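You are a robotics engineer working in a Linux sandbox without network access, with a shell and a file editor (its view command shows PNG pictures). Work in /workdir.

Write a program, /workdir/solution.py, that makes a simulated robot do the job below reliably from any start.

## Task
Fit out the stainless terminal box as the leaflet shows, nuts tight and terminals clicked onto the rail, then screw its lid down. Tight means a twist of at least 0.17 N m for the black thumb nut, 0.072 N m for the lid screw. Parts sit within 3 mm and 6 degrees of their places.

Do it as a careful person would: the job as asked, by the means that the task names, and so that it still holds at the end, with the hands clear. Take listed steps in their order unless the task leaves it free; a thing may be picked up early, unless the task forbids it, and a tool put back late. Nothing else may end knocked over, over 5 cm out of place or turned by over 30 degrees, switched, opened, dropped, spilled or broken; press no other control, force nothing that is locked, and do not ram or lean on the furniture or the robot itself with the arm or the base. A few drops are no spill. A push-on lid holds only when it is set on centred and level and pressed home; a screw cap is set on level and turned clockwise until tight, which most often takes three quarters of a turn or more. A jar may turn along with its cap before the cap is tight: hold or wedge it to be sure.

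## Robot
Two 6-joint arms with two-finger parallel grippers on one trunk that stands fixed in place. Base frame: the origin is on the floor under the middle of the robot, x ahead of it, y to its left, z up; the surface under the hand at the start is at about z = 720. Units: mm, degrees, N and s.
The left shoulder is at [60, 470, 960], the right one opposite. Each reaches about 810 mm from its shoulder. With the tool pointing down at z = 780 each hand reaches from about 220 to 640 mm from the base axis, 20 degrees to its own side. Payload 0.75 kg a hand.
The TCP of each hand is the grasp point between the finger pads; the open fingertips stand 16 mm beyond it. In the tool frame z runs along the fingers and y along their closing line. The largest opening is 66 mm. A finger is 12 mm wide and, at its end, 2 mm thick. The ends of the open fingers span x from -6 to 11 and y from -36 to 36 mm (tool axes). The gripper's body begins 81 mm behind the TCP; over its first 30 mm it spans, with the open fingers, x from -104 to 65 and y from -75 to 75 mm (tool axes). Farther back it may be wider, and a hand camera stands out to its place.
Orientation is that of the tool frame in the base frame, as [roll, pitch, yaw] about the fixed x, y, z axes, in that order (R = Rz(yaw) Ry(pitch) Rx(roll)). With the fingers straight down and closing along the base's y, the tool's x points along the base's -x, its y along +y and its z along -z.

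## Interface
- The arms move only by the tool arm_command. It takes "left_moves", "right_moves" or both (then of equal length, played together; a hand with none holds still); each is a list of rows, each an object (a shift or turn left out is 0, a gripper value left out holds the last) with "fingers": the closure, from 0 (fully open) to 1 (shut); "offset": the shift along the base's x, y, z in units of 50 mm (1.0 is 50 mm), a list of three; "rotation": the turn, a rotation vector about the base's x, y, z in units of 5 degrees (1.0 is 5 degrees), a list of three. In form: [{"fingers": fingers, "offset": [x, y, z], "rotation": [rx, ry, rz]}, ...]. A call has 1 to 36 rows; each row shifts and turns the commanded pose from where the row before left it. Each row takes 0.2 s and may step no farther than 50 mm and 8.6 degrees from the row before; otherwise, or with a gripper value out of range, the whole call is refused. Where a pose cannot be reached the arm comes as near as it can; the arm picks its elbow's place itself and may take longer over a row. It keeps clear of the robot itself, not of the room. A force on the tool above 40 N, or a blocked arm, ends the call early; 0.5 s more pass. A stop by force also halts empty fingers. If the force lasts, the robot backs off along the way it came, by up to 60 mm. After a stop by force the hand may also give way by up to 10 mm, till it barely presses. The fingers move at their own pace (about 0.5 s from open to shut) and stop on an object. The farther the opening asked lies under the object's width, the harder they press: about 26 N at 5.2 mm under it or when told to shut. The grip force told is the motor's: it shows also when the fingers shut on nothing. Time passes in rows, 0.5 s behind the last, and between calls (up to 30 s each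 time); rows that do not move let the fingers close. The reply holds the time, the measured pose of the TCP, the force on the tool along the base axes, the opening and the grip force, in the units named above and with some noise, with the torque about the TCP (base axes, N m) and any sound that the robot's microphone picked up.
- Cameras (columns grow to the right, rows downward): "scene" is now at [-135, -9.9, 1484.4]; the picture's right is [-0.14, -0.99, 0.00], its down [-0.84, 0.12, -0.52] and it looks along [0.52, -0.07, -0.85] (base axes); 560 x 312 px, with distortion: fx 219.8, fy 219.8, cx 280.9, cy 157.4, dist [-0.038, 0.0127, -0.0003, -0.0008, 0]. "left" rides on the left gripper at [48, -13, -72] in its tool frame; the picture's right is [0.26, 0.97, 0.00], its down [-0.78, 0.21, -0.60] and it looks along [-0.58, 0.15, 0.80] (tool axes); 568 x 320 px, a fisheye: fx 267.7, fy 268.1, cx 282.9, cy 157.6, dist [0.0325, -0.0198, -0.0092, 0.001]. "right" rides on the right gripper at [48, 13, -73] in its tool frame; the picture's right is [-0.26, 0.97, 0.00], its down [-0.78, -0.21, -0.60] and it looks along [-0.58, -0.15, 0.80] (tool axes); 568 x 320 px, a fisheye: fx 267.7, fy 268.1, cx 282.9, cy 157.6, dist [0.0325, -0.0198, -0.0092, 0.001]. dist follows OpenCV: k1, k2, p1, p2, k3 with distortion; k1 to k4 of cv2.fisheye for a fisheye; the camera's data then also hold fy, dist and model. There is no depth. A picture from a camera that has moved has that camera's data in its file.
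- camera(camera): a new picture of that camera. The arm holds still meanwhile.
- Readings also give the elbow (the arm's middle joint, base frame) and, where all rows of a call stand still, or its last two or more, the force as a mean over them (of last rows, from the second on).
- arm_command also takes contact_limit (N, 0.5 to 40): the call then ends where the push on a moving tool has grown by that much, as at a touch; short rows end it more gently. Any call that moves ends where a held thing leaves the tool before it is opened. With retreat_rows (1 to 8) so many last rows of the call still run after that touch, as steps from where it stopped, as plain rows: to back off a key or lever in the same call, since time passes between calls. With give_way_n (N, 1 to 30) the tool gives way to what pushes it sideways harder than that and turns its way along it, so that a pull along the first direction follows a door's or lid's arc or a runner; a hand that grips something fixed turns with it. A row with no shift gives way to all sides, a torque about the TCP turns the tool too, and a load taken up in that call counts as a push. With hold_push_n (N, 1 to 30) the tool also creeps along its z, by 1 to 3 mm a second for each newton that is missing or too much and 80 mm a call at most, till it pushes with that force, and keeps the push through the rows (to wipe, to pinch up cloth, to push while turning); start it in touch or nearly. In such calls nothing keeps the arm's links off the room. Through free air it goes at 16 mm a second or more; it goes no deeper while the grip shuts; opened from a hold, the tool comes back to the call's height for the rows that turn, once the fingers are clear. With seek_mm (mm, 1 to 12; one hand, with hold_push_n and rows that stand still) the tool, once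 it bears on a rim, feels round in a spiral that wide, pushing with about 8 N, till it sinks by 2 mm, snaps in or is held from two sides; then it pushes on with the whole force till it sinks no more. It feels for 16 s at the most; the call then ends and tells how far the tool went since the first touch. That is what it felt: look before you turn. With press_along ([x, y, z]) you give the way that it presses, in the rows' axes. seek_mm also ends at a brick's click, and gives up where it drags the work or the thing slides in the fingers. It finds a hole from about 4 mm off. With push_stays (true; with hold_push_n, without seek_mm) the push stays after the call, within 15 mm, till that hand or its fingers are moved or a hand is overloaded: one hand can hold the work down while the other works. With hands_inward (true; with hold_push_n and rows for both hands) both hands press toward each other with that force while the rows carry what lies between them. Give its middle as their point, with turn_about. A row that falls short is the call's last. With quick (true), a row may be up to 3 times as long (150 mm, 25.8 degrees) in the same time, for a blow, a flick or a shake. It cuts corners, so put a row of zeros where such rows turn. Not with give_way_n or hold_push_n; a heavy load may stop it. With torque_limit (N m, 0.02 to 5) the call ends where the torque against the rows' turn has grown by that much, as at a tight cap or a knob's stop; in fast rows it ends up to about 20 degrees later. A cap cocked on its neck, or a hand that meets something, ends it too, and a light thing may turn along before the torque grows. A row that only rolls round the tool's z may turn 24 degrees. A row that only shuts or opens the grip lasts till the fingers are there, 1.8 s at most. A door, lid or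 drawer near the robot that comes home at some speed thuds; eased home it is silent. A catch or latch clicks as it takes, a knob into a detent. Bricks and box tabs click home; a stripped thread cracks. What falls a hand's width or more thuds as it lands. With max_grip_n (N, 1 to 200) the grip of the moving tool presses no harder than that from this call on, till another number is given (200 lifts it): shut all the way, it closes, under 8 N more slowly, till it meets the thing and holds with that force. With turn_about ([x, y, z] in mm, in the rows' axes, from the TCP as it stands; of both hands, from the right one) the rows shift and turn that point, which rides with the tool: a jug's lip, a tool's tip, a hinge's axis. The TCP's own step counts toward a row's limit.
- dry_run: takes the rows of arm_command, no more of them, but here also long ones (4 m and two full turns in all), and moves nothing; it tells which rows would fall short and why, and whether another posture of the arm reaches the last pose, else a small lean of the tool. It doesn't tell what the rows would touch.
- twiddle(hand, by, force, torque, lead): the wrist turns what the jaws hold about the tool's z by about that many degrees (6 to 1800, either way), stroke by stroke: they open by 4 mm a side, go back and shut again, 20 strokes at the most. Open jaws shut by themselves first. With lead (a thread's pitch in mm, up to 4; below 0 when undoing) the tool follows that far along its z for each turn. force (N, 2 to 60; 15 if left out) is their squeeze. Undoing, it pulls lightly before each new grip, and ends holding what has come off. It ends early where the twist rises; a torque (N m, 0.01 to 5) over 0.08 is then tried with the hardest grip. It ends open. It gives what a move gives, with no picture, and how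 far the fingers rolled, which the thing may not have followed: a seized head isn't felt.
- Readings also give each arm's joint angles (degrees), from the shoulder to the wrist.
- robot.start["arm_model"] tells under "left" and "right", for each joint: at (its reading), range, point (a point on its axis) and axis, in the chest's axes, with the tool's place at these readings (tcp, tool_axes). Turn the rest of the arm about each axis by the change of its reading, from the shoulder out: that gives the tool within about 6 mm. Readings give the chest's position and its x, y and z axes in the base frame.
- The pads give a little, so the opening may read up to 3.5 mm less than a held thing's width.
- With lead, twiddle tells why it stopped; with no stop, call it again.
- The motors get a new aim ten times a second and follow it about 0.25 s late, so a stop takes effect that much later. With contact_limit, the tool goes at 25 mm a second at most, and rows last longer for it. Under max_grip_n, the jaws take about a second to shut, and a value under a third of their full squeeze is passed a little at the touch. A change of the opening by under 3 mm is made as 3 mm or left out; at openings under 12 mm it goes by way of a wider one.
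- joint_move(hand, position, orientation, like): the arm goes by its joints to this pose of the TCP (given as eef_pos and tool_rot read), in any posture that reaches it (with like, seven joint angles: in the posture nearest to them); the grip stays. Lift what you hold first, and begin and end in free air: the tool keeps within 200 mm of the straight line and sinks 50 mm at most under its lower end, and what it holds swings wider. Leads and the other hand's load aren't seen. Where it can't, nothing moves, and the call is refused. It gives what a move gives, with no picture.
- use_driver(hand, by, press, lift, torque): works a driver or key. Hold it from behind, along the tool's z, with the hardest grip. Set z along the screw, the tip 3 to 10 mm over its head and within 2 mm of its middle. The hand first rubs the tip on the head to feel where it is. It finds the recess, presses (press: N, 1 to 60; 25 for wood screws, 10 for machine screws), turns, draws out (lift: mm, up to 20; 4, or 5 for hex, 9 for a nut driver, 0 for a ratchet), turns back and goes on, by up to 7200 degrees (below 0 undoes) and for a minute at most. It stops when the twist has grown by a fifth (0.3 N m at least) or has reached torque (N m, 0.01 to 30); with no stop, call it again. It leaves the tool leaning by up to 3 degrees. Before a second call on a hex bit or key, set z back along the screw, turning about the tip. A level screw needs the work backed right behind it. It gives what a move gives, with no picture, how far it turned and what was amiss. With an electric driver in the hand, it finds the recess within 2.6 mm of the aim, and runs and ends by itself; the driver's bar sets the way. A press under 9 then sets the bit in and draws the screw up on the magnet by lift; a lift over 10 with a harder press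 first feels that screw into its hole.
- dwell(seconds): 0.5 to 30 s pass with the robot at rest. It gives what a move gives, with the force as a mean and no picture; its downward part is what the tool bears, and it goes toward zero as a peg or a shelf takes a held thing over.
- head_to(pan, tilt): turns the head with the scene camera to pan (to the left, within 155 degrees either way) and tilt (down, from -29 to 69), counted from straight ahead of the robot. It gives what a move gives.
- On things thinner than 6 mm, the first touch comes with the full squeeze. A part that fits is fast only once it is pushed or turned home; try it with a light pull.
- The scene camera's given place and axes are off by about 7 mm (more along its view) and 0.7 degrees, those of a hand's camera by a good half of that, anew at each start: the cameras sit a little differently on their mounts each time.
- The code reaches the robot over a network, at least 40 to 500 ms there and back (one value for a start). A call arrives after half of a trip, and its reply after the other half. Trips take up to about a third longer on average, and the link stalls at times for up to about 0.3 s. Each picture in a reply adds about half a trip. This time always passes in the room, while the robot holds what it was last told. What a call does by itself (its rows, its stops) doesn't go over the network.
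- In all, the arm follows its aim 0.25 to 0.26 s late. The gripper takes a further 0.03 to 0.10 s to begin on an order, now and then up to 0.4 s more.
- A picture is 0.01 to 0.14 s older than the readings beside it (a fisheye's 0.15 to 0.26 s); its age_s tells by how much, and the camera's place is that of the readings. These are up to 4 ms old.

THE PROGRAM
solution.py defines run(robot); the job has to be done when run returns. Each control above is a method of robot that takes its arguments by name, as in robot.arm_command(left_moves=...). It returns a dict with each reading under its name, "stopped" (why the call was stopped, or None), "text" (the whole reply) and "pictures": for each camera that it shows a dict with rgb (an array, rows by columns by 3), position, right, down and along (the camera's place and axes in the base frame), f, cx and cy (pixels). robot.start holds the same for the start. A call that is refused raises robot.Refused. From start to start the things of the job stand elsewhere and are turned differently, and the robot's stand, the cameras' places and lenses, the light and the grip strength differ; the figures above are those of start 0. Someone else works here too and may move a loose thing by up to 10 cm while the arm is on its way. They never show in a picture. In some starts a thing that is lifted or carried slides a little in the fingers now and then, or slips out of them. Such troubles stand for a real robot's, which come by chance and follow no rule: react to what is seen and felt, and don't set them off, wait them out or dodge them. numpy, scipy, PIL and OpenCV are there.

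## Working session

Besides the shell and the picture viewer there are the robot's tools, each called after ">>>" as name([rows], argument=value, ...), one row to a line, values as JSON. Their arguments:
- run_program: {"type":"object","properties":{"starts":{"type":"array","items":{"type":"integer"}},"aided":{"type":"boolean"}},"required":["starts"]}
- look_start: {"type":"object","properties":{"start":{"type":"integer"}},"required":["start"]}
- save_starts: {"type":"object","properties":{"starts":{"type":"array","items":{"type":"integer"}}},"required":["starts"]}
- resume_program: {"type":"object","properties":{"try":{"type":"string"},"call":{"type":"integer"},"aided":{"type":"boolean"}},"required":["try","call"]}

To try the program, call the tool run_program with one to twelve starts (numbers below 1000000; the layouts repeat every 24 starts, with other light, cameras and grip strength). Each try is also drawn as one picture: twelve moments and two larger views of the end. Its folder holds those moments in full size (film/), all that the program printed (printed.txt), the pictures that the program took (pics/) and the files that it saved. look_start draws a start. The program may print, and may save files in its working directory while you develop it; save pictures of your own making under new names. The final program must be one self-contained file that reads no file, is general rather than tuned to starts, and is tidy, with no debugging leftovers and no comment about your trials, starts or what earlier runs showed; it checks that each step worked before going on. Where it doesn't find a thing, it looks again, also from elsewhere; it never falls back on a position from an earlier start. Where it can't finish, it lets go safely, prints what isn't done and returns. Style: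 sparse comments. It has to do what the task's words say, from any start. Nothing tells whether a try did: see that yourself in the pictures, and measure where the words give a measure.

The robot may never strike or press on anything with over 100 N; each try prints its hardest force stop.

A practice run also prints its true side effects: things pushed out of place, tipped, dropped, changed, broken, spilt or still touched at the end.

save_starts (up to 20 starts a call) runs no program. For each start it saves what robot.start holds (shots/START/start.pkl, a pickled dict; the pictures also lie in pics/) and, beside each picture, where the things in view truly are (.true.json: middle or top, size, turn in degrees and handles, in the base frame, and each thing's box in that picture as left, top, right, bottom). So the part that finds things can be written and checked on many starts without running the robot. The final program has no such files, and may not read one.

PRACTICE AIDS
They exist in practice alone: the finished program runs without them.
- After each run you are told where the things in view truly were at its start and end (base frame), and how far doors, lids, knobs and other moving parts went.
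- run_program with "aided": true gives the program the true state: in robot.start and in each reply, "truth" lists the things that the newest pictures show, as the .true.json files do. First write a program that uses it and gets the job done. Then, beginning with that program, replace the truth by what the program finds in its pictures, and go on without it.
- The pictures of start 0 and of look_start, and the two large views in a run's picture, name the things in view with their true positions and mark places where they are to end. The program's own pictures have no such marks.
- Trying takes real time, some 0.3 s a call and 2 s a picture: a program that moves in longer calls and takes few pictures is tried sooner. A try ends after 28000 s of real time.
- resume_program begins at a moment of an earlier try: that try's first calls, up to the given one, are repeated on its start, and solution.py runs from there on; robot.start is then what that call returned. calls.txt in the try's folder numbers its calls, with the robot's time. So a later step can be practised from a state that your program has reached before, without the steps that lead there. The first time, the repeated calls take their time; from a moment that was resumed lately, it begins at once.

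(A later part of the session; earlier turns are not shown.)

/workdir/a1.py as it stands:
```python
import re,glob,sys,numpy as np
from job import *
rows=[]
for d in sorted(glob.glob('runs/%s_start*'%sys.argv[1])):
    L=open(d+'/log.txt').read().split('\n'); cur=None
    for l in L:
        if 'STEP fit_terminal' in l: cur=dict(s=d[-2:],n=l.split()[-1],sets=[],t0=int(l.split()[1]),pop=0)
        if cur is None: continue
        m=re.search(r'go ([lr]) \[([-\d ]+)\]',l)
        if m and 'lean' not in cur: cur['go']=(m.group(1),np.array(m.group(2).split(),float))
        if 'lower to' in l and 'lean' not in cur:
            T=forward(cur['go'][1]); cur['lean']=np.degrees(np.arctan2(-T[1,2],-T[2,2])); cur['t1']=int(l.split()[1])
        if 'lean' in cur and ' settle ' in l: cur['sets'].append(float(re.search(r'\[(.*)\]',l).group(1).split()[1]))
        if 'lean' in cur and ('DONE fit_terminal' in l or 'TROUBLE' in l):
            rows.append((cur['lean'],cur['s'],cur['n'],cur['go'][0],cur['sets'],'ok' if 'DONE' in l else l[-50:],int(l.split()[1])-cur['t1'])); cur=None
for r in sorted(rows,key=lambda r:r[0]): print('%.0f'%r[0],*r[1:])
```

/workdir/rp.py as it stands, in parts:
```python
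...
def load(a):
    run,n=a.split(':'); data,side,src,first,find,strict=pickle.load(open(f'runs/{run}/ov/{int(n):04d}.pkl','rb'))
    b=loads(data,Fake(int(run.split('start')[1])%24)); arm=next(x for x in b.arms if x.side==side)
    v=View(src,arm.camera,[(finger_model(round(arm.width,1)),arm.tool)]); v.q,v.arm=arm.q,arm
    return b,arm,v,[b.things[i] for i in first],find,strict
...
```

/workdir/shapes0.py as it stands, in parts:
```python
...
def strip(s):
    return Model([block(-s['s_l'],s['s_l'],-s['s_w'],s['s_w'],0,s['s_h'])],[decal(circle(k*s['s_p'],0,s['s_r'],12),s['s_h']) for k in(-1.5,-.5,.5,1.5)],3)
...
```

```bash
cd /workdir && cat > a6.py <<'E'
import pickle,numpy as np,sys
for s in (86,94,82,72,91):
    rec={r[0]:r for r in pickle.load(open(f'runs/022_start{s}/rec.pkl','rb'))}
    print('==',s)
    for l in open(f'runs/022_start{s}/log.txt'):
        if any(k in l for k in (' DRAG','SLID','TROUBLE','PALE','GOT','REVIEW','SWE')):
            n=int(l.split()[0]); r=rec.get(n-1 if 'SLID' in l else n)
            print(l.strip()[:200 if 'PALE' in l else 75], *( [np.round(r[3]-r[4]-r[5],1),r[7],r[12]] if r and ('SLID' in l or 'TROUBLE' in l) else []))
E
python a6.py; grep -v TRUE runs/022_start87/log.txt | sed -n '/STEP fit_plate/,$p' | grep -v -E " settle | line |jaws|anchor" | cut -c1-170 | head -70
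```

```text
== 86
53 195 PALE [('grey', '[341 -259 726]', '[0.30 0.33 0.28]'), ('white', '[444 -189 726]', '[0.70 0.69]'), ('grey', '[283 -373 726]', '[0.31 0.29 0.32 0.23 0.23]'), ('grey', '[607 -344 726]', '[0.25 0.2
53 195  DRAG mounting plate [268 429 730]
59 211 TROUBLE in slide : stopped in row 7 (left hand): the force on the to [-15.5   7.7 -16.6  -7.5   5.6 -10.5] [2.4, 0.6, 3.7] 24
62 215  DRAG mounting plate [268 429 730]
68 226 TROUBLE in slide : stopped in row 14 (left hand): the force on the t [ 2.5  2.2 -4.5  0.8 -2.   0.6] [-1.7, 2.0, 12.7] 20
71 230  DRAG mounting plate [268 428 730]
76 244 TROUBLE in slide : stopped in row 14 (left hand): the force on the t [ 1.4  2.5 -5.   0.7 -1.6 -0.4] [0.7, -1.6, 3.1] 20
79 247  DRAG mounting plate [268 429 730]
84 256 TROUBLE in slide : stopped in row 7 (left hand): the force on the to [ 2.8  3.8 -7.1  1.   1.   1.7] [-0.4, -0.8, 3.6] 20
87 259  DRAG mounting plate [268 429 730]
93 275  SLID [35 0 0] [-12.7 -1.0 1.5 0.2 2.4 0.1] [ 0.8  1.4 -1.8  0.2 -2.4  0.3] [-15.6, 0.4, 26.9] 20
94 277  DRAGGED mounting plate to [303 429 730]
96 280  DRAG mounting plate [286 428 730]
102 295 TROUBLE in slide : stopped in row 8 (left hand): the force on the t [-3.9  3.9 -6.1 -1.8  0.7 -2.4] [0.0, 0.6, 6.7] 20
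105 299  DRAG mounting plate [286 428 730]
110 308 TROUBLE in slide : stopped in row 8 (left hand): the force on the t [-3.6  4.  -6.6 -1.8  1.1 -1.9] [-0.3, 0.3, 6.4] 20
113 312  DRAG mounting plate [286 428 730]
118 325 TROUBLE in slide : stopped in row 10 (left hand): the force on the  [-3.2  3.4 -5.7 -2.6 -0.1 -1.7] [-0.6, -0.1, 9.0] 20
121 329  DRAG mounting plate [286 428 730]
126 341 TROUBLE in slide : stopped in row 8 (left hand): the force on the t [-3.7  4.1 -6.8 -2.1  0.8 -2.7] [-0.5, 2.0, 10.3] 20
== 94
42 158 PALE [('grey', '[278 -384 726]', '[0.29 0.32 0.27]'), ('grey', '[574 -372 726]', '[0.16 0.20 0.18 0.23 0.14]'), ('grey', '[221 -496 726]', '[0.18 0.16 0.33]'), ('white', '[204 -44 726]', '[0.64
42 158  DRAG mounting plate [246 377 730]
49 183 TROUBLE in slide : stopped in row 18 (left hand): the force on the t [ 5.2  2.2 -2.5  3.9 -1.2  1.4] [-0.2, 0.5, 2.4] 22
52 187  DRAG mounting plate [246 376 730]
58 204  SLID [49 49 0] [-3.0 -4.2 -3.0 -0.7 0.3 -0.3] [ 1.4  0.9 -0.9  1.4 -0.5 -0.3] [-6.7, -5.0, 14.9] 22
59 206  DRAGGED mounting plate to [296 426 730]
== 82
50 189 PALE [('grey', '[301 -291 726]', '[0.33 0.35 0.32]'), ('grey', '[542 -336 726]', '[0.28 0.26 0.20]'), ('grey', '[456 -453 726]', '[0.25]'), ('white', '[592 -19 726]', '[0.58 0.55 0.48]')]
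50 189  DRAG white terminal [592 -19 726]
58 216  SLID [18 -68 0] [2.3 0.6 0.6 0.6 -0.3 0.2] [-1.5  0.7  1.4 -1.  -0.1  0.1] [4.6, 6.0, 6.9] 22
59 218  DRAGGED white terminal to [611 -87 726]
87 288 GOT white terminal
252 665 TROUBLE in line : stopped in row 3 (left hand): the force on the to [-0.5  3.2 -0.8  0.5 -3.1  0.8] [1.9, 1.5, 4.8] 3
== 72
45 163 PALE [('white', '[281 -524 726]', '[0.59 0.51]'), ('grey', '[280 -165 726]', '[0.27 0.28 0.28 0.25]'), ('grey', '[298 -257 726]', '[0.29 0.32]'), ('grey', '[211 -549 726]', '[0.24]')]
52 179 GOT cable entry
61 198  DRAG cable entry [613 11 737]
70 226  SLID [28 106 0] [-2.0 14.1 -21.9 0.9 1.1 0.7] [ 0.8 -0.4 -0.2  0.3  0.8 -0.3] [8.5, -4.8, -2.2] 24
71 228  DRAGGED cable entry to [641 117 737]
130 361 GOT cable entry
== 91
49 180 PALE [('grey', '[423 -164 726]', '[0.32 0.19 0.28 0.24]'), ('grey', '[325 -353 726]', '[0.31 0.31 0.25]'), ('grey', '[386 -455 726]', '[0.24 0.20]'), ('white', '[308 -534 726]', '[0.49 0.60]')]
49 180  DRAG blue terminal [592 -100 726]
55 204  SLID [-0 -110 0] [1.5 2.2 1.6 0.7 -0.7 -0.3] [-1.6  1.   0.7 -0.6  0.9 -0.5] [5.6, 6.3, 6.0] 24
56 206  DRAGGED blue terminal to [592 -210 726]
66 223 GOT blue terminal
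50 170 STEP fit_plate
50 170  PICK rail [310 -18 737] left cost 0.0 lean 0 w 35 final True square True
52 194   go l [-64 52 59 1 69 31] [0.3 -2.6 0.6 -0.2 -0.4 -0.2]
53 194   look l 8.2s fing 0.99/2/168 rail! 0.17/5/275 box 0.79/10/200 green 0.94/2/139 cable 0.85/5/131 grey  0.95/1/113 grey  0.84/1/98 lid s 0.69/0/41 -rail 
53 194  MAKE ROOM mounting plate True
53 194  PICK mounting plate [376 269 730] left cost 7.6 lean -0 w 12 final False square True
54 207   go l [-30 28 105 1 47 52] [-1.1 -0.0 -2.2 0.2 0.4 0.3]
55 207   look l 2.7s fing 1.00/2/168 mount 0.86/1/223 lid 0.75/6/228 box 0.90/2/195 thumb 0.88/2/94 
60 216  SET [301 -7 720] lean 0
61 221   go l [-60 55 57 1 68 25] [0.1 2.0 -0.9 0.3 0.1 0.3]
62 221   look l 0.6s mount 0.73/3/169 box 0.85/8/249 thumb 0.93/1/50 cable 0.80/2/127 inhand [-0.7 0.1 -0.7 -0.6 0.3 0.1]
71 232   look l 1.3s mount 0.51/20/210 box 0.84/4/351 cable 0.87/2/160 green 0.93/1/56 thumb 0.98/0/17 grey  0.90/1/54 grey  0.84/0/102 lid s 0.63/0/38 
71 232  PICK mounting plate [300 -22 730] right cost 1.1 lean 10 w 12 final True square True
73 245   go r [55 40 83 6 51 144] [-1.6 2.8 0.1 0.3 -0.1 0.2]
74 245   look r 8.9s fing 1.00/0/169 mount! 0.28/5/279 box 0.96/3/110 cable 0.84/4/276 green 0.93/0/149 grey  0.90/1/58 lid s 0.71/1/48 -mounting plate 
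75 257   go r [42 26 78 19 62 121] [-0.7 -0.7 -4.7 -0.5 0.1 -0.3]
76 257   look r 3.0s fing 0.97/0/169 box 0.69/2/717 screw 0.99/0/99 cable 0.77/1/152 green 0.88/0/111 grey  0.84/0/116 blue  0.92/0/43 grey  0.94/1/93 red t 0.99/0/93 thu
77 266   go r [67 43 47 3 110 22] [1.4 -0.9 1.9 -0.1 -0.1 -0.1]
78 266   look r 4.7s fing 0.92/0/169 box 0.88/1/472 green 0.95/1/114 cable 0.87/3/84 grey  0.95/1/95 thumb 0.95/2/81 lid s 0.67/1/43 
79 276   go r [75 1 104 -38 81 -57] [-0.3 0.7 -1.3 -0.2 0.4 -0.3]
80 276   look r 3.0s fing 0.89/0/169 box 0.85/5/521 green 0.88/3/84 grey  0.95/1/77 cable 0.88/1/146 grey  0.79/0/65 lid s 0.72/0/26 
80 276  PEER [327 -70 725] False
81 282   go r [67 30 91 -23 66 -30] [0.2 1.9 0.8 0.3 -0.0 -0.1]
82 282   look r 7.7s fing 0.96/0/169 box 0.83/1/326 cable 0.92/0/25 thumb 0.87/0/38 
83 293   go r [60 21 101 0 62 1] [-0.8 0.1 -0.5 0.1 -0.3 0.0]
84 293   look r 7.3s fing 0.96/0/169 box 0.85/1/496 green 0.89/1/128 grey  0.82/0/47 cable 0.85/1/124 blue  0.91/1/49 thumb 0.96/1/86 thumb 0.95/4/69 lid s 0.62/3/35 
85 303   go r [66 14 104 1 66 2] [0.4 -1.5 -0.8 -0.4 0.3 -0.1]
86 303   look r 5.8s fing 1.00/0/169 box 0.89/1/331 green 0.92/1/118 grey  0.93/0/75 cable 0.85/1/151 thumb 0.90/1/75 thumb 0.96/3/81 lid s 0.65/3/31 
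87 314   go r [50 39 75 39 71 61] [-0.5 -0.1 1.2 0.0 -0.1 0.2]
88 314   look r 6.1s fing 0.96/0/169 box 0.91/3/259 cable 0.83/1/58 thumb 0.96/2/90 
89 324   go r [42 7 95 27 53 119] [0.0 -0.4 -1.4 -0.0 -0.2 -0.1]
90 324   look r 3.3s fing 0.89/0/169 box 0.77/3/640 cable 0.79/1/108 green 0.85/1/80 grey  0.83/0/106 thumb 0.94/0/72 thumb 1.00/0/55 lid s 0.65/1/32 mount 0.68/1/362 +mo
90 324  PEER [310 -29 725] True
90 324  PICK mounting plate [303 -12 730] right cost 2.0 lean 10 w 12 final True square True
91 330   go r [55 41 81 6 52 145] [0.5 0.2 0.6 0.0 -0.1 -0.2]
92 330   look r 9.2s fing 1.00/1/169 mount! 0.42/5/290 box 0.98/3/110 cable 0.85/3/283 green 0.92/1/143 grey  0.86/1/40 lid s 0.66/2/50 -mounting plate 
93 343   go r [42 26 83 35 62 100] [0.2 -0.9 -1.7 -0.1 -0.0 -0.2]
94 343   look r 4.8s fing 0.99/1/169 box 0.82/4/468 cable 0.85/2/174 green 0.89/0/113 grey  0.82/0/115 thumb 0.97/1/78 lid s 0.78/2/44 
95 352   go r [49 29 67 25 101 45] [-0.9 -0.8 0.6 0.2 0.2 0.3]
96 352   look r 2.7s fing 0.97/0/169 box 0.80/3/557 green 0.80/2/60 cable 0.94/1/170 thumb 0.95/1/79 mount 0.64/12/350 +mounting plate[304 -11 730] 
96 352  PEER [327 -68 725] True
96 352  PICK mounting plate [304 -11 730] right cost 3.0 lean -10 w 12 final True square True
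97 359   go r [56 42 78 6 54 -35] [-0.1 0.4 0.2 -0.2 0.2 -0.3]
98 359   look r 4.6s fing 1.00/1/169 mount! 0.42/5/193 box 0.88/2/168 lid 0.91/1/97 thumb 0.87/3/107 -mounting plate 
99 367   go r [62 41 52 14 95 21] [-0.9 -0.4 0.0 0.0 0.0 0.0]
100 367   look r 4.4s fing 0.97/1/169 box 0.96/1/251 green 0.94/1/120 cable 0.98/1/163 thumb 0.96/0/76 lid s 0.68/0/44 
101 377   go r [85 28 79 -35 90 -39] [-0.2 1.1 -1.6 -0.2 0.1 -0.4]
102 377   look r 2.6s fing 0.96/0/169 box 0.84/2/343 green 0.88/4/77 thumb 0.99/0/32 
103 383   go r [63 9 107 -30 46 -101] [-0.4 0.4 0.6 0.1 -0.2 -0.1]
104 383   look r 3.9s fing 0.98/0/169 box 0.95/5/311 green 0.86/0/41 cable 0.92/1/139 grey  0.82/0/54 thumb 0.97/1/82 lid s 0.80/5/42 mount 0.84/9/352 +mounting plate[304
104 383  PEER [333 32 725] True
104 383  PICK mounting plate [304 -9 730] right cost 3.9 lean -14 w 12 final True square True
105 392   go r [53 38 88 10 46 -41] [1.5 1.9 1.8 0.4 -0.2 -0.2]
106 392   look r 4.2s fing 0.99/1/169 mount! 0.42/4/209 box 0.85/1/160 lid 0.94/1/89 thumb 0.85/2/106 -mounting plate 
107 399   go r [51 20 91 12 72 -58] [-0.9 -0.5 -1.2 0.1 0.1 0.2]
108 399   look r 2.7s fing 0.96/0/169 box 0.89/1/453 
109 406   go r [76 26 93 -58 57 -88] [0.6 -1.0 0.7 -0.5 -0.3 -0.3]
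110 406   look r 3.6s fing 0.93/0/169 box 0.84/3/517 lid 0.96/1/80 green 0.89/1/78 thumb 0.97/1/89 
111 413   go r [53 16 84 -9 54 -150] [1.6 -0.2 0.9 0.1 -0.2 -0.2]
112 413   look r 3.7s fing 0.94/1/169 box 0.71/2/402 cable 0.77/1/98 green 0.94/0/105 grey  0.93/1/46 blue  0.91/0/57 thumb 0.96/0/70 
112 413  PEER [333 24 725] False
113 420   go r [69 26 87 -31 52 -132] [-0.3 0.8 -0.4 0.3 -0.2 -0.0]
114 420   look r 5.8s fing 0.98/1/169 box 0.90/3/303 green 0.93/1/104 thumb 0.96/0/81 
115 428   go r [60 24 90 -20 56 -142] [0.2 -1.1 -1.8 -0.2 0.2 -0.2]
116 428   look r 5.4s fing 0.99/1/169 box 0.87/1/275 cable 0.84/1/125 green 0.88/2/136 grey  0.91/0/80 red t 0.98/1/107 thumb 0.95/0/43 mount 0.62/0/341 +mounting plate[3
116 428  PICK mounting plate [302 -14 730] right cost 2.8 lean -15 w 12 final True square True
117 440   go r [54 39 85 11 47 -40] [1.2 3.3 3.7 0.7 -0.4 0.1]
118 440   look r 4.1s fing 1.00/0/169 mount 0.47/6/193 box 0.84/2/176 lid 0.93/1/84 thumb 0.85/0/103 
128 460   go r [34 56 43 10 70 -57] [2.8 -4.8 1.3 -0.2 -0.3 -0.3]
129 460   look r 0.3s box 0.71/5/151 mount! 0.27/6/151 lid 0.88/0/189 inhand [7.5 0.0 8.6 -0.0 1.3 0.0]
```

```bash
cd /workdir && python a1.py 022 | tr '\n' ';'; echo; n=$(grep -n "TROUBLE in line" runs/022_start82/log.txt | cut -d: -f1); sed -n "$((n-22)),$((n+3))p" runs/022_start82/log.txt | sed -E 's/TRUE.*rail[^|]*\|/TRUE/' | cut -c1-220
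```

```text
-53 88 1 r [-1.0] ok 11;-53 88 2 r [-1.3] ok 8;-51 94 2 r [-0.9] ok 9;-51 94 1 r [-0.7] ok 9;-48 72 0 r [-1.4] ok 11;-20 94 3 r [-0.1] ok 10;-20 94 0 r [-0.8] ok 10;-19 86 2 r [-1.2] ok 9;-12 80 1 r [-0.7] ok 10;-12 80 2 r [-0.8] ok 8;-7 72 1 r [-1.2] ok 9;2 88 0 l [-0.3] ok 10;2 82 0 l [-1.2] ok 10;3 91 1 l [-0.9] ok 9;3 91 0 l [-1.1] ok 8;4 86 0 l [-0.1] ok 9;4 86 1 l [-2.2] ok 9;8 77 0 l [1.3] ok 9;8 77 1 l [-0.4] ok 9;8 80 0 l [-1.9] ok 11;9 77 2 l [-0.6] ok 8;13 91 2 l [-1.0] ok 9;
235 616    settle True [-0.1 0.7 1.0 -0.0 -0.2 -0.2]
236 617    line [0.4 1.1 1.9 0.3 -0.2 -0.1]
237 620    jaws 59.0 -> 58.8 0.0N
238 622    line [-1.2 -0.8 -3.9 -0.5 0.4 -0.1]
239 622   TRUE  terminal [464 102 759] y90 t0
239 622   look r 0.6s fing 0.99/0/170 grey  0.92/0/149 box 0.96/1/45 thumb 0.94/1/77 
239 622  PICK grey terminal [295 65 726] left cost 15.2 lean 40 w 48 final False square True
241 637   go l [-46 29 124 -100 25 -42] [-1.1 0.1 -0.8 0.1 -0.0 -0.0]
242 637   TRUE  terminal [464 102 759] y90 t0
242 637   look l 0.5s fing 1.00/1/170 grey  0.89/0/162 box 0.90/1/57 mount 1.00/0/32 
243 639    jaws 59.0 -> 58.8 0.1N
244 641    line [1.0 1.3 -1.0 0.1 -0.3 -0.4]
244 641    settle True [1.0 1.3 -1.0 0.1 -0.3 -0.4]
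245 643    line [-0.2 2.1 0.4 0.1 -0.2 -0.2]
246 644    settle True [0.5 -0.2 1.0 -0.1 -0.5 0.6]
247 646    jaws 0.0 -> 46.9 32.9N
248 647    line [-0.9 1.2 -3.3 0.4 0.1 -0.2]
248 647  SET [373 273 720] lean -50
250 658   go l [-9 39 108 -52 65 148] [-0.0 -0.3 -0.4 0.2 0.1 -0.1]
251 658   TRUE  terminal [464 102 759] y90 t0 |  terminal [379 269 767] y60 t1
251 658   look l 0.5s grey  0.86/2/105 box 0.90/1/120 lid s 0.83/2/56 inhand [-0.1 0.3 0.1 -1.1 0.4 -0.3]
252 665   TEXT arm_command stopped in row 3 (left hand): the force on the tool passed its limit at 40 N (the readings are from after the stop); the commanded pose is now the measured one stopped in row 3 (left hand): the
252 665 TROUBLE in line : stopped in row 3 (left hand): the force on the tool passed its limit at 40 N (the readings are from after the stop); the commanded pose is now the measured one
254 668    anchor True
255 669    jaws 0.0 -> 46.8 33.3N
255 669  SET [256 2 720] lean -50
```

```bash
cd /workdir && wc -l src/*.py && cat src/i_hand.py
```

```text
   185 src/a_geom.py
    71 src/b_kin.py
   155 src/c_parts.py
   123 src/d_belief.py
   237 src/e_arm.py
   357 src/f_see.py
   207 src/g_scene.py
   362 src/h_plan.py
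   433 src/i_hand.py
   342 src/j_job.py
  2472 total


# ---------------------------------------------------------------- looking round, taking and setting down

class Handler(Bench):
    """Moves the hands over the bench."""

    def __init__(self, robot):
        super().__init__(robot)
        self.random = np.random.default_rng(0)
        self.lenses = {a: View(robot.start["pictures"][a.side], a.camera, [(finger_model(66.0), a.tool)]) for a in self.arms}
        self.open_area = {a: ~grow(view.blind, 9) & view.inside(view.grid, 16) for a, view in self.lenses.items()}

    def terrain(self, *but):
        return Terrain([t for t in self.known() if t not in but and all(t is not a.held for a in self.arms)], self.box)

    def go(self, arm, q, rest=2):
        """Takes an arm to a posture in free air, with the other one parked."""
        self.park(arm)
        arm.follow(route(self.terrain(), arm, q), rest, learn=True)
        if not arm.anchored:
            arm.anchor()

    def park(self, but=None):
        for arm in self.arms:
            if arm is not but and np.abs(arm.q - arm.home).max() > 8:
                arm.follow(route(self.terrain(), arm, arm.home), learn=True)

    def begin(self):
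        """Parks the arms and finds the box, first with the head, then with each hand."""
        for arm in self.arms:
            arm.follow(list(eased(arm.q, arm.q - (0, 9, 0, 0, 0, 0))) + list(eased(arm.q - (0, 9, 0, 0, 0, 0), arm.home)), 1)
            arm.anchor()
        for pan, tilt, widen in ((0, 52, 1), (-10, 58, 1.3), (10, 46, 1.6), (0, 60, 2)):
            self.robot.head_to(pan=pan, tilt=tilt)
            self.overview(self.robot.camera(camera="scene")["pictures"]["scene"], widen)
            if all(t.parent for t in self.fixtures):
                break
        else:
            raise Trouble("the box and its neighbours are not to be seen")
        for arm in self.arms[::-1]:
            self.calibrate(arm)

    def calibrate(self, arm):
        """Views the box from several sides, which tells how the arm's readings are off."""
        points, views, saved = apply(self.box.pose(), BOX.model.corners[:48:2]), [], None
        for _ in range(8):
            if arm.sightings >= 3:
                return
            _, q, _ = self.vantage([arm], points, 380 if arm.sightings else 430, [v.q for v in views], 0 if arm.sightings else 275, False)
            self.go(arm, q)
            saved = saved or self.belief.save()
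            views.append(self.snap(arm))
            fits = self.agreement(views, saved)
            if not all(fits):
                order = max((views[i:] + views[:i] for i in range(len(views))), key=lambda order: sum(self.agreement(order, saved)))
                fits = self.agreement(order, saved)
            arm.sightings = np.count_nonzero(fits)
            arm.moved(views[-1].q)
        if arm.sightings < 3:
            self.belief.restore(saved)
            arm.moved(views[-1].q)
            arm.sightings = 0
            raise Trouble(f"the {arm.side} camera does not make out the box")

    def agreement(self, views, saved):
        """How well the box fits in each view, taken in turn from a saved belief."""
        self.belief.restore(saved)
        fits = []
        for view in views:
            view.arm.moved(view.q)
            self.check_fingers(view)
            fits.append(track(view, self.box, BOX.model, self.screens(view, self.box), 0.47, budget=60000, keep=8) or 0)
        return fits

    def vantage(self, arms, points, reach, taken=(), height=0, occlusion=True):
        """An arm and posture from which the camera sees many of the points, and which ones."""
        terrain, n, options = self.terrain(), 2500, []
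        for arm in arms:
            R = downward(*self.random.uniform((-180, -14, -30), (180, 14, 50), (n, 3)).T)
            mark = arm.camera.local[:3, 3] + np.outer(self.random.uniform(0.6, 0.9, n) * reach, (-0.33, 0, 0.94))
            T = tools_at(points[self.random.integers(len(points), size=n)], R, mark)
            q = arm.solve(T)
            q = q[within_range(q) & (T[:, 2, 3] > TABLE + height)]
            q = q[strain(q) < 1.5]
            q = q[terrain.free(arm, q, 66, Terrain.WIDE)[0]][:400]
            eyes, lens = arm.poses(q) @ arm.camera.local, self.lenses[arm]
            Q = (points - eyes[:, None, :3, 3]) @ eyes[:, :3, :3]
            U = np.clip(lens.pixels(Q), 0, lens.size - 1).astype(int)
            far = np.linalg.norm(Q, axis=2)
            seen = self.open_area[arm][U[..., 1], U[..., 0]] & (far < reach) & (eyes[:, None, 2, 3] - points[:, 2] > 0.55 * far)
            worth = 1 / (1 + (np.abs(q - arm.q) * (2, 2, 2, 1, 1, 1)).max(1, initial=0) / 300)
            for old in taken:
                worth *= np.minimum(0.2 + np.abs(q - old).max(1, initial=0) / 70, 1)
            for i in np.argsort(-worth * seen.sum(1))[:10]:
                for model, I in [(TRUNK, np.eye(4))] + [(t.model, inv(t.pose())) for t in self.fixtures] if occlusion else ():
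                    seen[i] &= model.entry(apply(I, eyes[i, :3, 3]), (points - eyes[i, :3, 3]) @ I[:3, :3].T) > 0.99
                options.append((worth[i] * seen[i].sum(), arm, q[i], seen[i]))
        if not options:
            raise Trouble("no place to look from")
        return max(options, key=lambda o: o[0])[1:]

    def search(self, done, reach, near=None):
        """Looks over the bench, or round a place on it, until done() holds."""
        points = bench_top(self.box.pose(), 24, 8)
        points = points[(points[:, 0] > 180) & (self.terrain().above(points, 0) > -2)] + (0, 0, 3)
        weight = apply(inv(self.box.pose()), points)[:, 0] > -290
        points = points[weight if near is None else np.linalg.norm(points[:, :2] - near[:2], axis=1) < 140]
        for _ in range(30):
            if done() or len(points) < 3:
                break
            arm, q, seen = self.vantage(self.arms, points, reach)
            if seen.sum() < 3:
                break
            arm.opening = 66
            self.go(arm, q)
            self.look(arm, find=True)
            points = points[~seen]
        return done()

    def peer(self, place, radius, done, first=()):
        """Looks at one place on the bench from a few sides, until done() holds."""
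        points, taken = np.c_[circle(*place[:2], radius, 8), np.full(8, TABLE + 4)], []
        while len(taken) < 3 and not done():
            arm, q, seen = self.vantage(self.arms, points, 240 + 1.5 * radius + 30 * len(taken), taken)
            taken.append(q)
            if seen.any():
                arm.opening = 66
                self.go(arm, q)
                self.look(arm, first, find=True)
        self.hints = [h for h in self.hints if np.linalg.norm(h[1][:2] - place[:2]) > radius + 20]
        return done()

    def hover(self, terrain, arm, T, distance):
        """A posture short of a tool pose from which the way to it is straight and free."""
        for slant in (1, 0.5, 0):
            away = unit(EZ * (1 - slant) - slant * T[:3, 2])
            path = arm.solve(np.array([pose(away * d) @ T for d in np.linspace(8, distance, 6)]))
            if within_range(path, 4).all() and terrain.passable(arm, path, Terrain.TIGHT):
                return path[-1]
        return ladder(arm, arm.solve(T))[2]

    def pick(self, thing, move):
        """Takes a part; False where it turns out to lie otherwise than was planned for."""
        arm, grasp, terrain = move.arm, move.grasp, self.terrain(thing)
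        planned = thing.pose() @ move.twin @ grasp.approach
        arm.opening = grasp.opening
        q = self.hover(terrain, arm, planned, 50)
        arm.opening = 66 if terrain.free(arm, q[None], 66, Terrain.ROOMY)[0][0] else grasp.opening
        thing.failures += 1
        self.go(arm, q)
        self.look(arm, [thing], find=True)
        if thing.parent is None:
            return False
        thing.local = thing.local @ min(thing.kind.twins, key=lambda t: np.linalg.norm(gap(thing.pose() @ t @ grasp.approach, planned)))
        T = thing.pose() @ grasp.approach
        off = np.abs(gap(T, planned)).max()
        if off > 15 or off > 3 and not np.isfinite(self.terrain(thing).rate(arm, T, grasp.opening, roll=0.7)):
            return False
        arm.jaws(grasp.opening)
        way = arm.pose()[:3, 3] - T[:3, 3]
        arm.line(pose(way * 0.35) @ T, learn=True)
        arm.settle(pose(way * 0.35) @ T, 1.5, 2.5, 2, tries=3)
        if thing.kind is SCREW:
            self.straddle(arm, thing, grasp)
        else:
            arm.line(T, 8)
            arm.settle(T, 1.3, 1.3, 2, learn=False)
        before = inv(grasp.tool) @ grasp.approach @ thing.within(arm.tool)
        arm.jaws(0)
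        if not grasp.width - (5 if grasp.square else 25) < arm.width < grasp.width + 3 or arm.width < 1:
            arm.jaws(min(66, grasp.opening + 4))
            arm.line(pose(way) @ T)
            thing.forget()
            self.look(arm, find=True)
            raise Trouble(f"the fingers missed the {thing}")
        self.take(arm, thing, grasp, before)
        arm.line(shift(z=12) @ arm.pose())
        thing.failures -= 1
        return True

    def straddle(self, arm, screw, grasp):
        """Sets the fingertips on the table on both sides of a screw's head."""
        arm.line(shift(z=4) @ screw.pose() @ grasp.approach, 8)
        self.glance(arm, screw)
        T = screw.pose() @ grasp.approach
        arm.settle(shift(z=2) @ T, 0.7, 1.5, 2, learn=False)
        arm.follow([arm.toward(T, TIP, np.array([0.5, 0.5, 1, 2, 2, 2]))], 1, push=-(0.7 if grasp.square else 1.2) * EZ)
        self.glance(arm, screw)

    def glance(self, arm, thing):
        view = self.snap(arm)
        track(view, thing, thing.model, self.screens(view, thing), 0.4)

    def take(self, arm, thing, grasp, before):
        """The fingers have centred and squared the part along their closing line."""
        thing.attach(arm.tool, spread(0.5, 10, 0.5, 10, 1.5, 10))
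        thing.local = before
        if grasp.square:
            thing.pin(inv(grasp.tool), 1e3, 0.4, 1e3, 1.5, 1e3, 1.0)
        arm.held, arm.grasp, arm.load, arm.holding_width = thing, grasp, thing.kind.mass, arm.width
        thing.handled = True

    def gauge(self, arm):
        """Views a held screw against the bare mat, since it may have tilted in the fingers."""
        screw, terrain, n = arm.held, self.terrain(), 3000
        spots = bench_top(self.box.pose(), 15, 50)
        spots = spots[terrain.above(spots, 4) > -2]
        eye = arm.camera.local[:3, 3]
        mark = eye + np.outer(self.random.uniform(150, 240, n), unit(TIP - eye))
        q = arm.solve(tools_at(spots[self.random.integers(len(spots), size=n)], downward(*self.random.uniform((-180, -12, -5), (180, 12, 40), (n, 3)).T), mark))
        q = q[within_range(q)]
        q = q[terrain.free(arm, q, arm.width, Terrain.WIDE)[0]]
        if not len(q):
            raise Trouble(f"no place to view the {screw}")
        self.go(arm, q[(np.abs(q - arm.q).max(1) + 20 * strain(q)).argmin()])
        screw.reset(arm.tool, inv(arm.grasp.tool), spread(0.3, 1.5))
        local, unexplained = held_screw(self.snap(arm), screw, self.random)
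        if unexplained > 30:
            raise Trouble(f"the {screw} lies badly in the fingers")
        screw.local = local

    def recheck(self, arm, *others):
        """Finds how the held part lies in the fingers now, since it may have slid."""
        thing = arm.held
        if arm.width < arm.holding_width - 3 and arm.width < 0.5 * arm.grasp.width:
            raise Trouble(f"the {thing} has left the fingers")
        for slide, twist in (1.0, 2.5), (4, 10):
            thing.loosen(spread(slide, 0.1, slide, twist / 3, twist, twist / 6))
            if self.look(arm, [*others, thing]).get(thing, thing.kind is SCREW):
                return True
        return False

    def let_go(self, arm, parent, opening):
        thing = arm.held
        thing.attach(parent, spread(0, 0))
        arm.held, arm.load = None, 0.0
        arm.jaws(opening)

    def back_off(self, arm, thing, distance=50):
        arm.line(arm.poses(self.hover(self.terrain(thing), arm, arm.pose(), distance)), rest=1)

    def set_down(self, arm, place):
        """Leaves the held part on the table."""
        thing, terrain = arm.held, self.terrain()

        def tool():
            for local in (thing.local, inv(arm.grasp.tool)):
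                T = place @ inv(local)
                T[2, 3] += TABLE - apply(T @ thing.local, thing.model.corners)[:, 2].min()
                if np.isfinite(terrain.rate(arm, shift(z=1) @ T, arm.grasp.opening)):
                    break
            return T

        for _ in range(3):
            self.go(arm, arm.solve(shift(z=30) @ tool()))
            sure = self.recheck(arm) and thing.kind is not SCREW
            self.discover(self.view)
            terrain = self.terrain()
            if terrain.vacant(thing.kind, place[None], 0)[0]:
                break
            place = free_stage(terrain, arm, thing)
        else:
            raise Trouble(f"no room for the {thing}")
        T = tool()
        arm.line(shift(z=5) @ T)
        arm.settle(shift(z=5) @ T, 3, 3, 2, tries=2, learn=False)
        for _ in range(3):
            arm.line(shift(z=-2) @ T)
            if arm.pose()[2, 3] < T[2, 3] + 1:
                break
        self.let_go(arm, self.world, arm.grasp.opening)
        thing.loosen(spread(2, 2, 20, 30, 30, 4 if arm.grasp.square else 15))
        thing.pin(thing.kind.nearest_rest(thing.local), 1e3, 1e3, 0.15, 0.2, 0.2, 1e3)
        self.back_off(arm, thing)
        if not sure:
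            thing.forget()
        self.look(arm, [thing], find=True)

    def locate(self, choices, count=1):
        """Makes sure that the places of so many of these parts are known."""
        def found():
            return sum(t.parent is not None for t in choices) >= count

        radius = choices[0].model.radius
        for near, reach in [(t.last_seen, 330) for t in choices if t.parent is None and t.last_seen is not None][:2] + [(None, 380), (None, 280)]:
            if found() or any(self.peer(place, radius, found) for place in self.suspects(choices[0])[:3]) or self.search(found, reach, near):
                return
        if not any(self.peer(place, radius, found) for place in self.suspects(choices[0])):
            raise Trouble(f"no {choices[0]} is to be seen")

    def fetch(self, choices, ends, grasps=None):
        """Gets one of some like parts into a hand that can bring it to one of the endings, which ends(terrain) rates."""
        for _ in range(14):
            self.locate(choices)
            terrains = {t: self.terrain(t) for t in choices if t.parent is not None}
            moves = {t: plan(terrain, self.arms, t, ends(terrain), grasps) for t, terrain in terrains.items()}
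            thing = min(moves, key=lambda t: min(moves[t].cost, 500) - 50 * t.handled + 30 * t.failures)
            move = moves[thing]
            if not np.isfinite(move.cost):
                self.free_up(thing, ends, grasps)
            elif self.pick(thing, move):
                if move.final:
                    return move
                self.set_down(move.arm, move.place)
        raise Trouble(f"no good grasp on the {thing}")

    def free_up(self, thing, ends, grasps):
        """Moves a part that cannot be taken to its goal as it lies, or one that is in its way."""
        terrain = self.terrain(thing)
        thing.failures += 1
        if self.make_room(thing, ends, grasps):
            return
        if np.isfinite(graspable(terrain, self.arms, thing.kind, thing.pose())):
            raise self.review(thing, "cannot be brought to its place")
        move = min((plan_skew(terrain, self.arms, thing, self.random) for _ in range(3 * (thing.kind.mass < 0.05))), key=lambda m: m.cost, default=None)
        if move and np.isfinite(move.cost):
            if self.pick(thing, move):
                self.set_down(move.arm, move.place)
        elif thing.kind in (NUT, SCREW):
            self.sweep(thing, terrain)
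        else:
            self.drag(thing)
        thing.failures = 0

    def review(self, thing, complaint):
        """Looks anew at a part that seems beyond help, and at the small ones beside it, which may have been mistaken."""
        place, inward = thing.middle(), inv(thing.pose())
        for other in self.parts:
            if other is thing or other.parent is self.world and other.model.radius < 40 and thing.model.depth(apply(inward, other.middle()[None]))[0] < 40:
                other.forget()
        self.peer(place, thing.model.radius + 15, lambda: thing.parent is not None)
        return Trouble(f"the {thing} {complaint}")

    def make_room(self, thing, ends, grasps):
        others = [t for t in self.parts if t.parent is self.world and t is not thing and t.kind is not SCREW]
        for other in sorted(others, key=lambda t: np.linalg.norm(t.middle() - thing.middle()))[:5]:
            terrain = self.terrain(thing, other)
            move = plan(terrain, self.arms, thing, ends(terrain), grasps)
            if np.isfinite(move.cost) and self.put_aside(other, [thing.pose()] + [move.place] * (not move.final), thing.model.radius):
                return True
        return False

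    def put_aside(self, thing, poses, radius):
        """Carries a part away from some places, if it can."""
        terrain = self.terrain(thing)
        stages = terrain.stages(thing.kind, 30, 40)
        for T in poses:
            stages = stages[np.linalg.norm(stages[:, :3, 3] - T[:3, 3], axis=1) > (radius + thing.model.radius) / 2 + 70]
        move = plan(terrain, self.arms, thing, endings(terrain, self.arms, thing.kind, stages)) if len(stages) else None
        if move is None or not np.isfinite(move.cost):
            return False
        if self.pick(thing, move):
            self.set_down(move.arm, stages[move.place] if move.final else move.place)
        return True

    def sweep(self, thing, later):
        """Pushes a small part out of a tight place with another part, or clears the way for that."""
        middle, kinds = thing.middle(), {t.kind for t in self.parts if t.kind in BROOMS and not t.fitted}
        loose = [t for t in self.parts if t.parent is self.world and t is not thing and t.kind is not SCREW]

        def best(*but):
            plans = [(plan_sweeps(self.terrain(thing, *but, *[t for t in (self.plate, self.rail) if t.kind is k]), later, self.arms, thing, k), k) for k in kinds]
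            return min((p for p in plans if p[0]), key=lambda p: p[0][0][2].min() + 3 * (p[1] is not PLATE), default=([], None))

        sweeps, kind = best()
        if not sweeps:
            sweeps, _ = best(*loose)
            line = middle + np.outer(np.linspace(0, 1.3, 8), sweeps[0][1] if sweeps else 0 * EZ)
            apart = {t: t.model.depth(apply(inv(t.pose()), line)).min() for t in loose}
            if not any(self.put_aside(t, [pose(p) for p in line], 120) for t in sorted(loose, key=apart.get) if apart[t] < 120):
                raise self.review(thing, "cannot be swept out")
            return
        brooms = [t for t in self.parts if t.kind is kind and not t.fitted]
        move = self.fetch([t for t in brooms if t.parent] or brooms, lambda _: np.array([s[2] for s in sweeps]), BROOMS[kind][0])
        arm, (start, way, _) = move.arm, sweeps[move.place]
        self.go(arm, arm.solve(pose(35 * (EZ + unit(way))) @ start @ inv(arm.held.local)))
        self.recheck(arm, thing)
        if thing.parent and np.linalg.norm(thing.middle() - middle) < 10:
            T = pose(thing.middle() - middle) @ start @ inv(arm.held.local)
            T[2, 3] += TABLE - 0.5 - apply(T @ arm.held.local, arm.held.model.corners)[:, 2].min()
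            arm.line(shift(z=32) @ T)
            self.slide(arm, T, way, 1.0, 0.0)
            thing.local = pose(way) @ thing.local
            thing.forget()
            self.lift_clear(arm)
            self.recheck(arm)
        self.set_down(arm, free_stage(self.terrain(), arm, arm.held))

    def slide(self, arm, T, way, press, sink):
        """Comes down to a tool pose and goes along the table from there, pressing down and aiming so much deeper."""
        arm.line(shift(z=4) @ T, learn=True)
        arm.settle(shift(z=4) @ T, 2, 2, 3, tries=2, learn=False)
        path = arm.solve(np.array([pose(way * f - sink * EZ) @ T for f in np.r_[0, 0, 0, np.linspace(0, 1, 14 + int(np.linalg.norm(way) / 20))]]))
        arm.follow(path, 2, push=press * (np.outer(np.arange(len(path)) > 3, unit(way) / 2) - EZ))
        arm.follow([arm.q], 1)

    def drag(self, thing):
        terrain, middle = self.terrain(thing), thing.middle()
        cost, arm, T, way = plan_drag(terrain, self.arms, thing, self.random)
        if not np.isfinite(cost):
            raise self.review(thing, "is out of reach")
        arm.jaws(0)
        self.go(arm, self.hover(terrain, arm, T, 35))
        self.look(arm, [thing])
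        if thing.parent is None or np.linalg.norm(thing.middle() - middle) > 12:
            return
        self.slide(arm, pose(thing.middle() - middle) @ T, way, 6.0, 3.5)
        thing.local = pose(way) @ thing.local
        self.back_off(arm, thing)
        thing.forget()

    def lift_clear(self, arm):
        arm.follow(climb(ladder(arm, arm.q)[:3]), 1)
        arm.anchor()

    def recover(self):
        """After trouble: brings the hands into free air and empties them."""
        for arm in self.arms:
            thing = arm.held
            if thing is None and arm.width < 60 and arm.opening < 3:
                arm.jaws(min(66, arm.width + 8))
            if not self.terrain().passable(arm, [arm.q], Terrain.WIDE) or not arm.anchored:
                self.lift_clear(arm)
            if thing is None:
                continue
            arm.jaws(0)
            if arm.width < max(0.5 * arm.grasp.width, arm.holding_width - 8):
                thing.forget()
                arm.held, arm.load = None, 0.0
                arm.jaws(66)
            else:
                self.set_down(arm, free_stage(self.terrain(), arm, thing))
```

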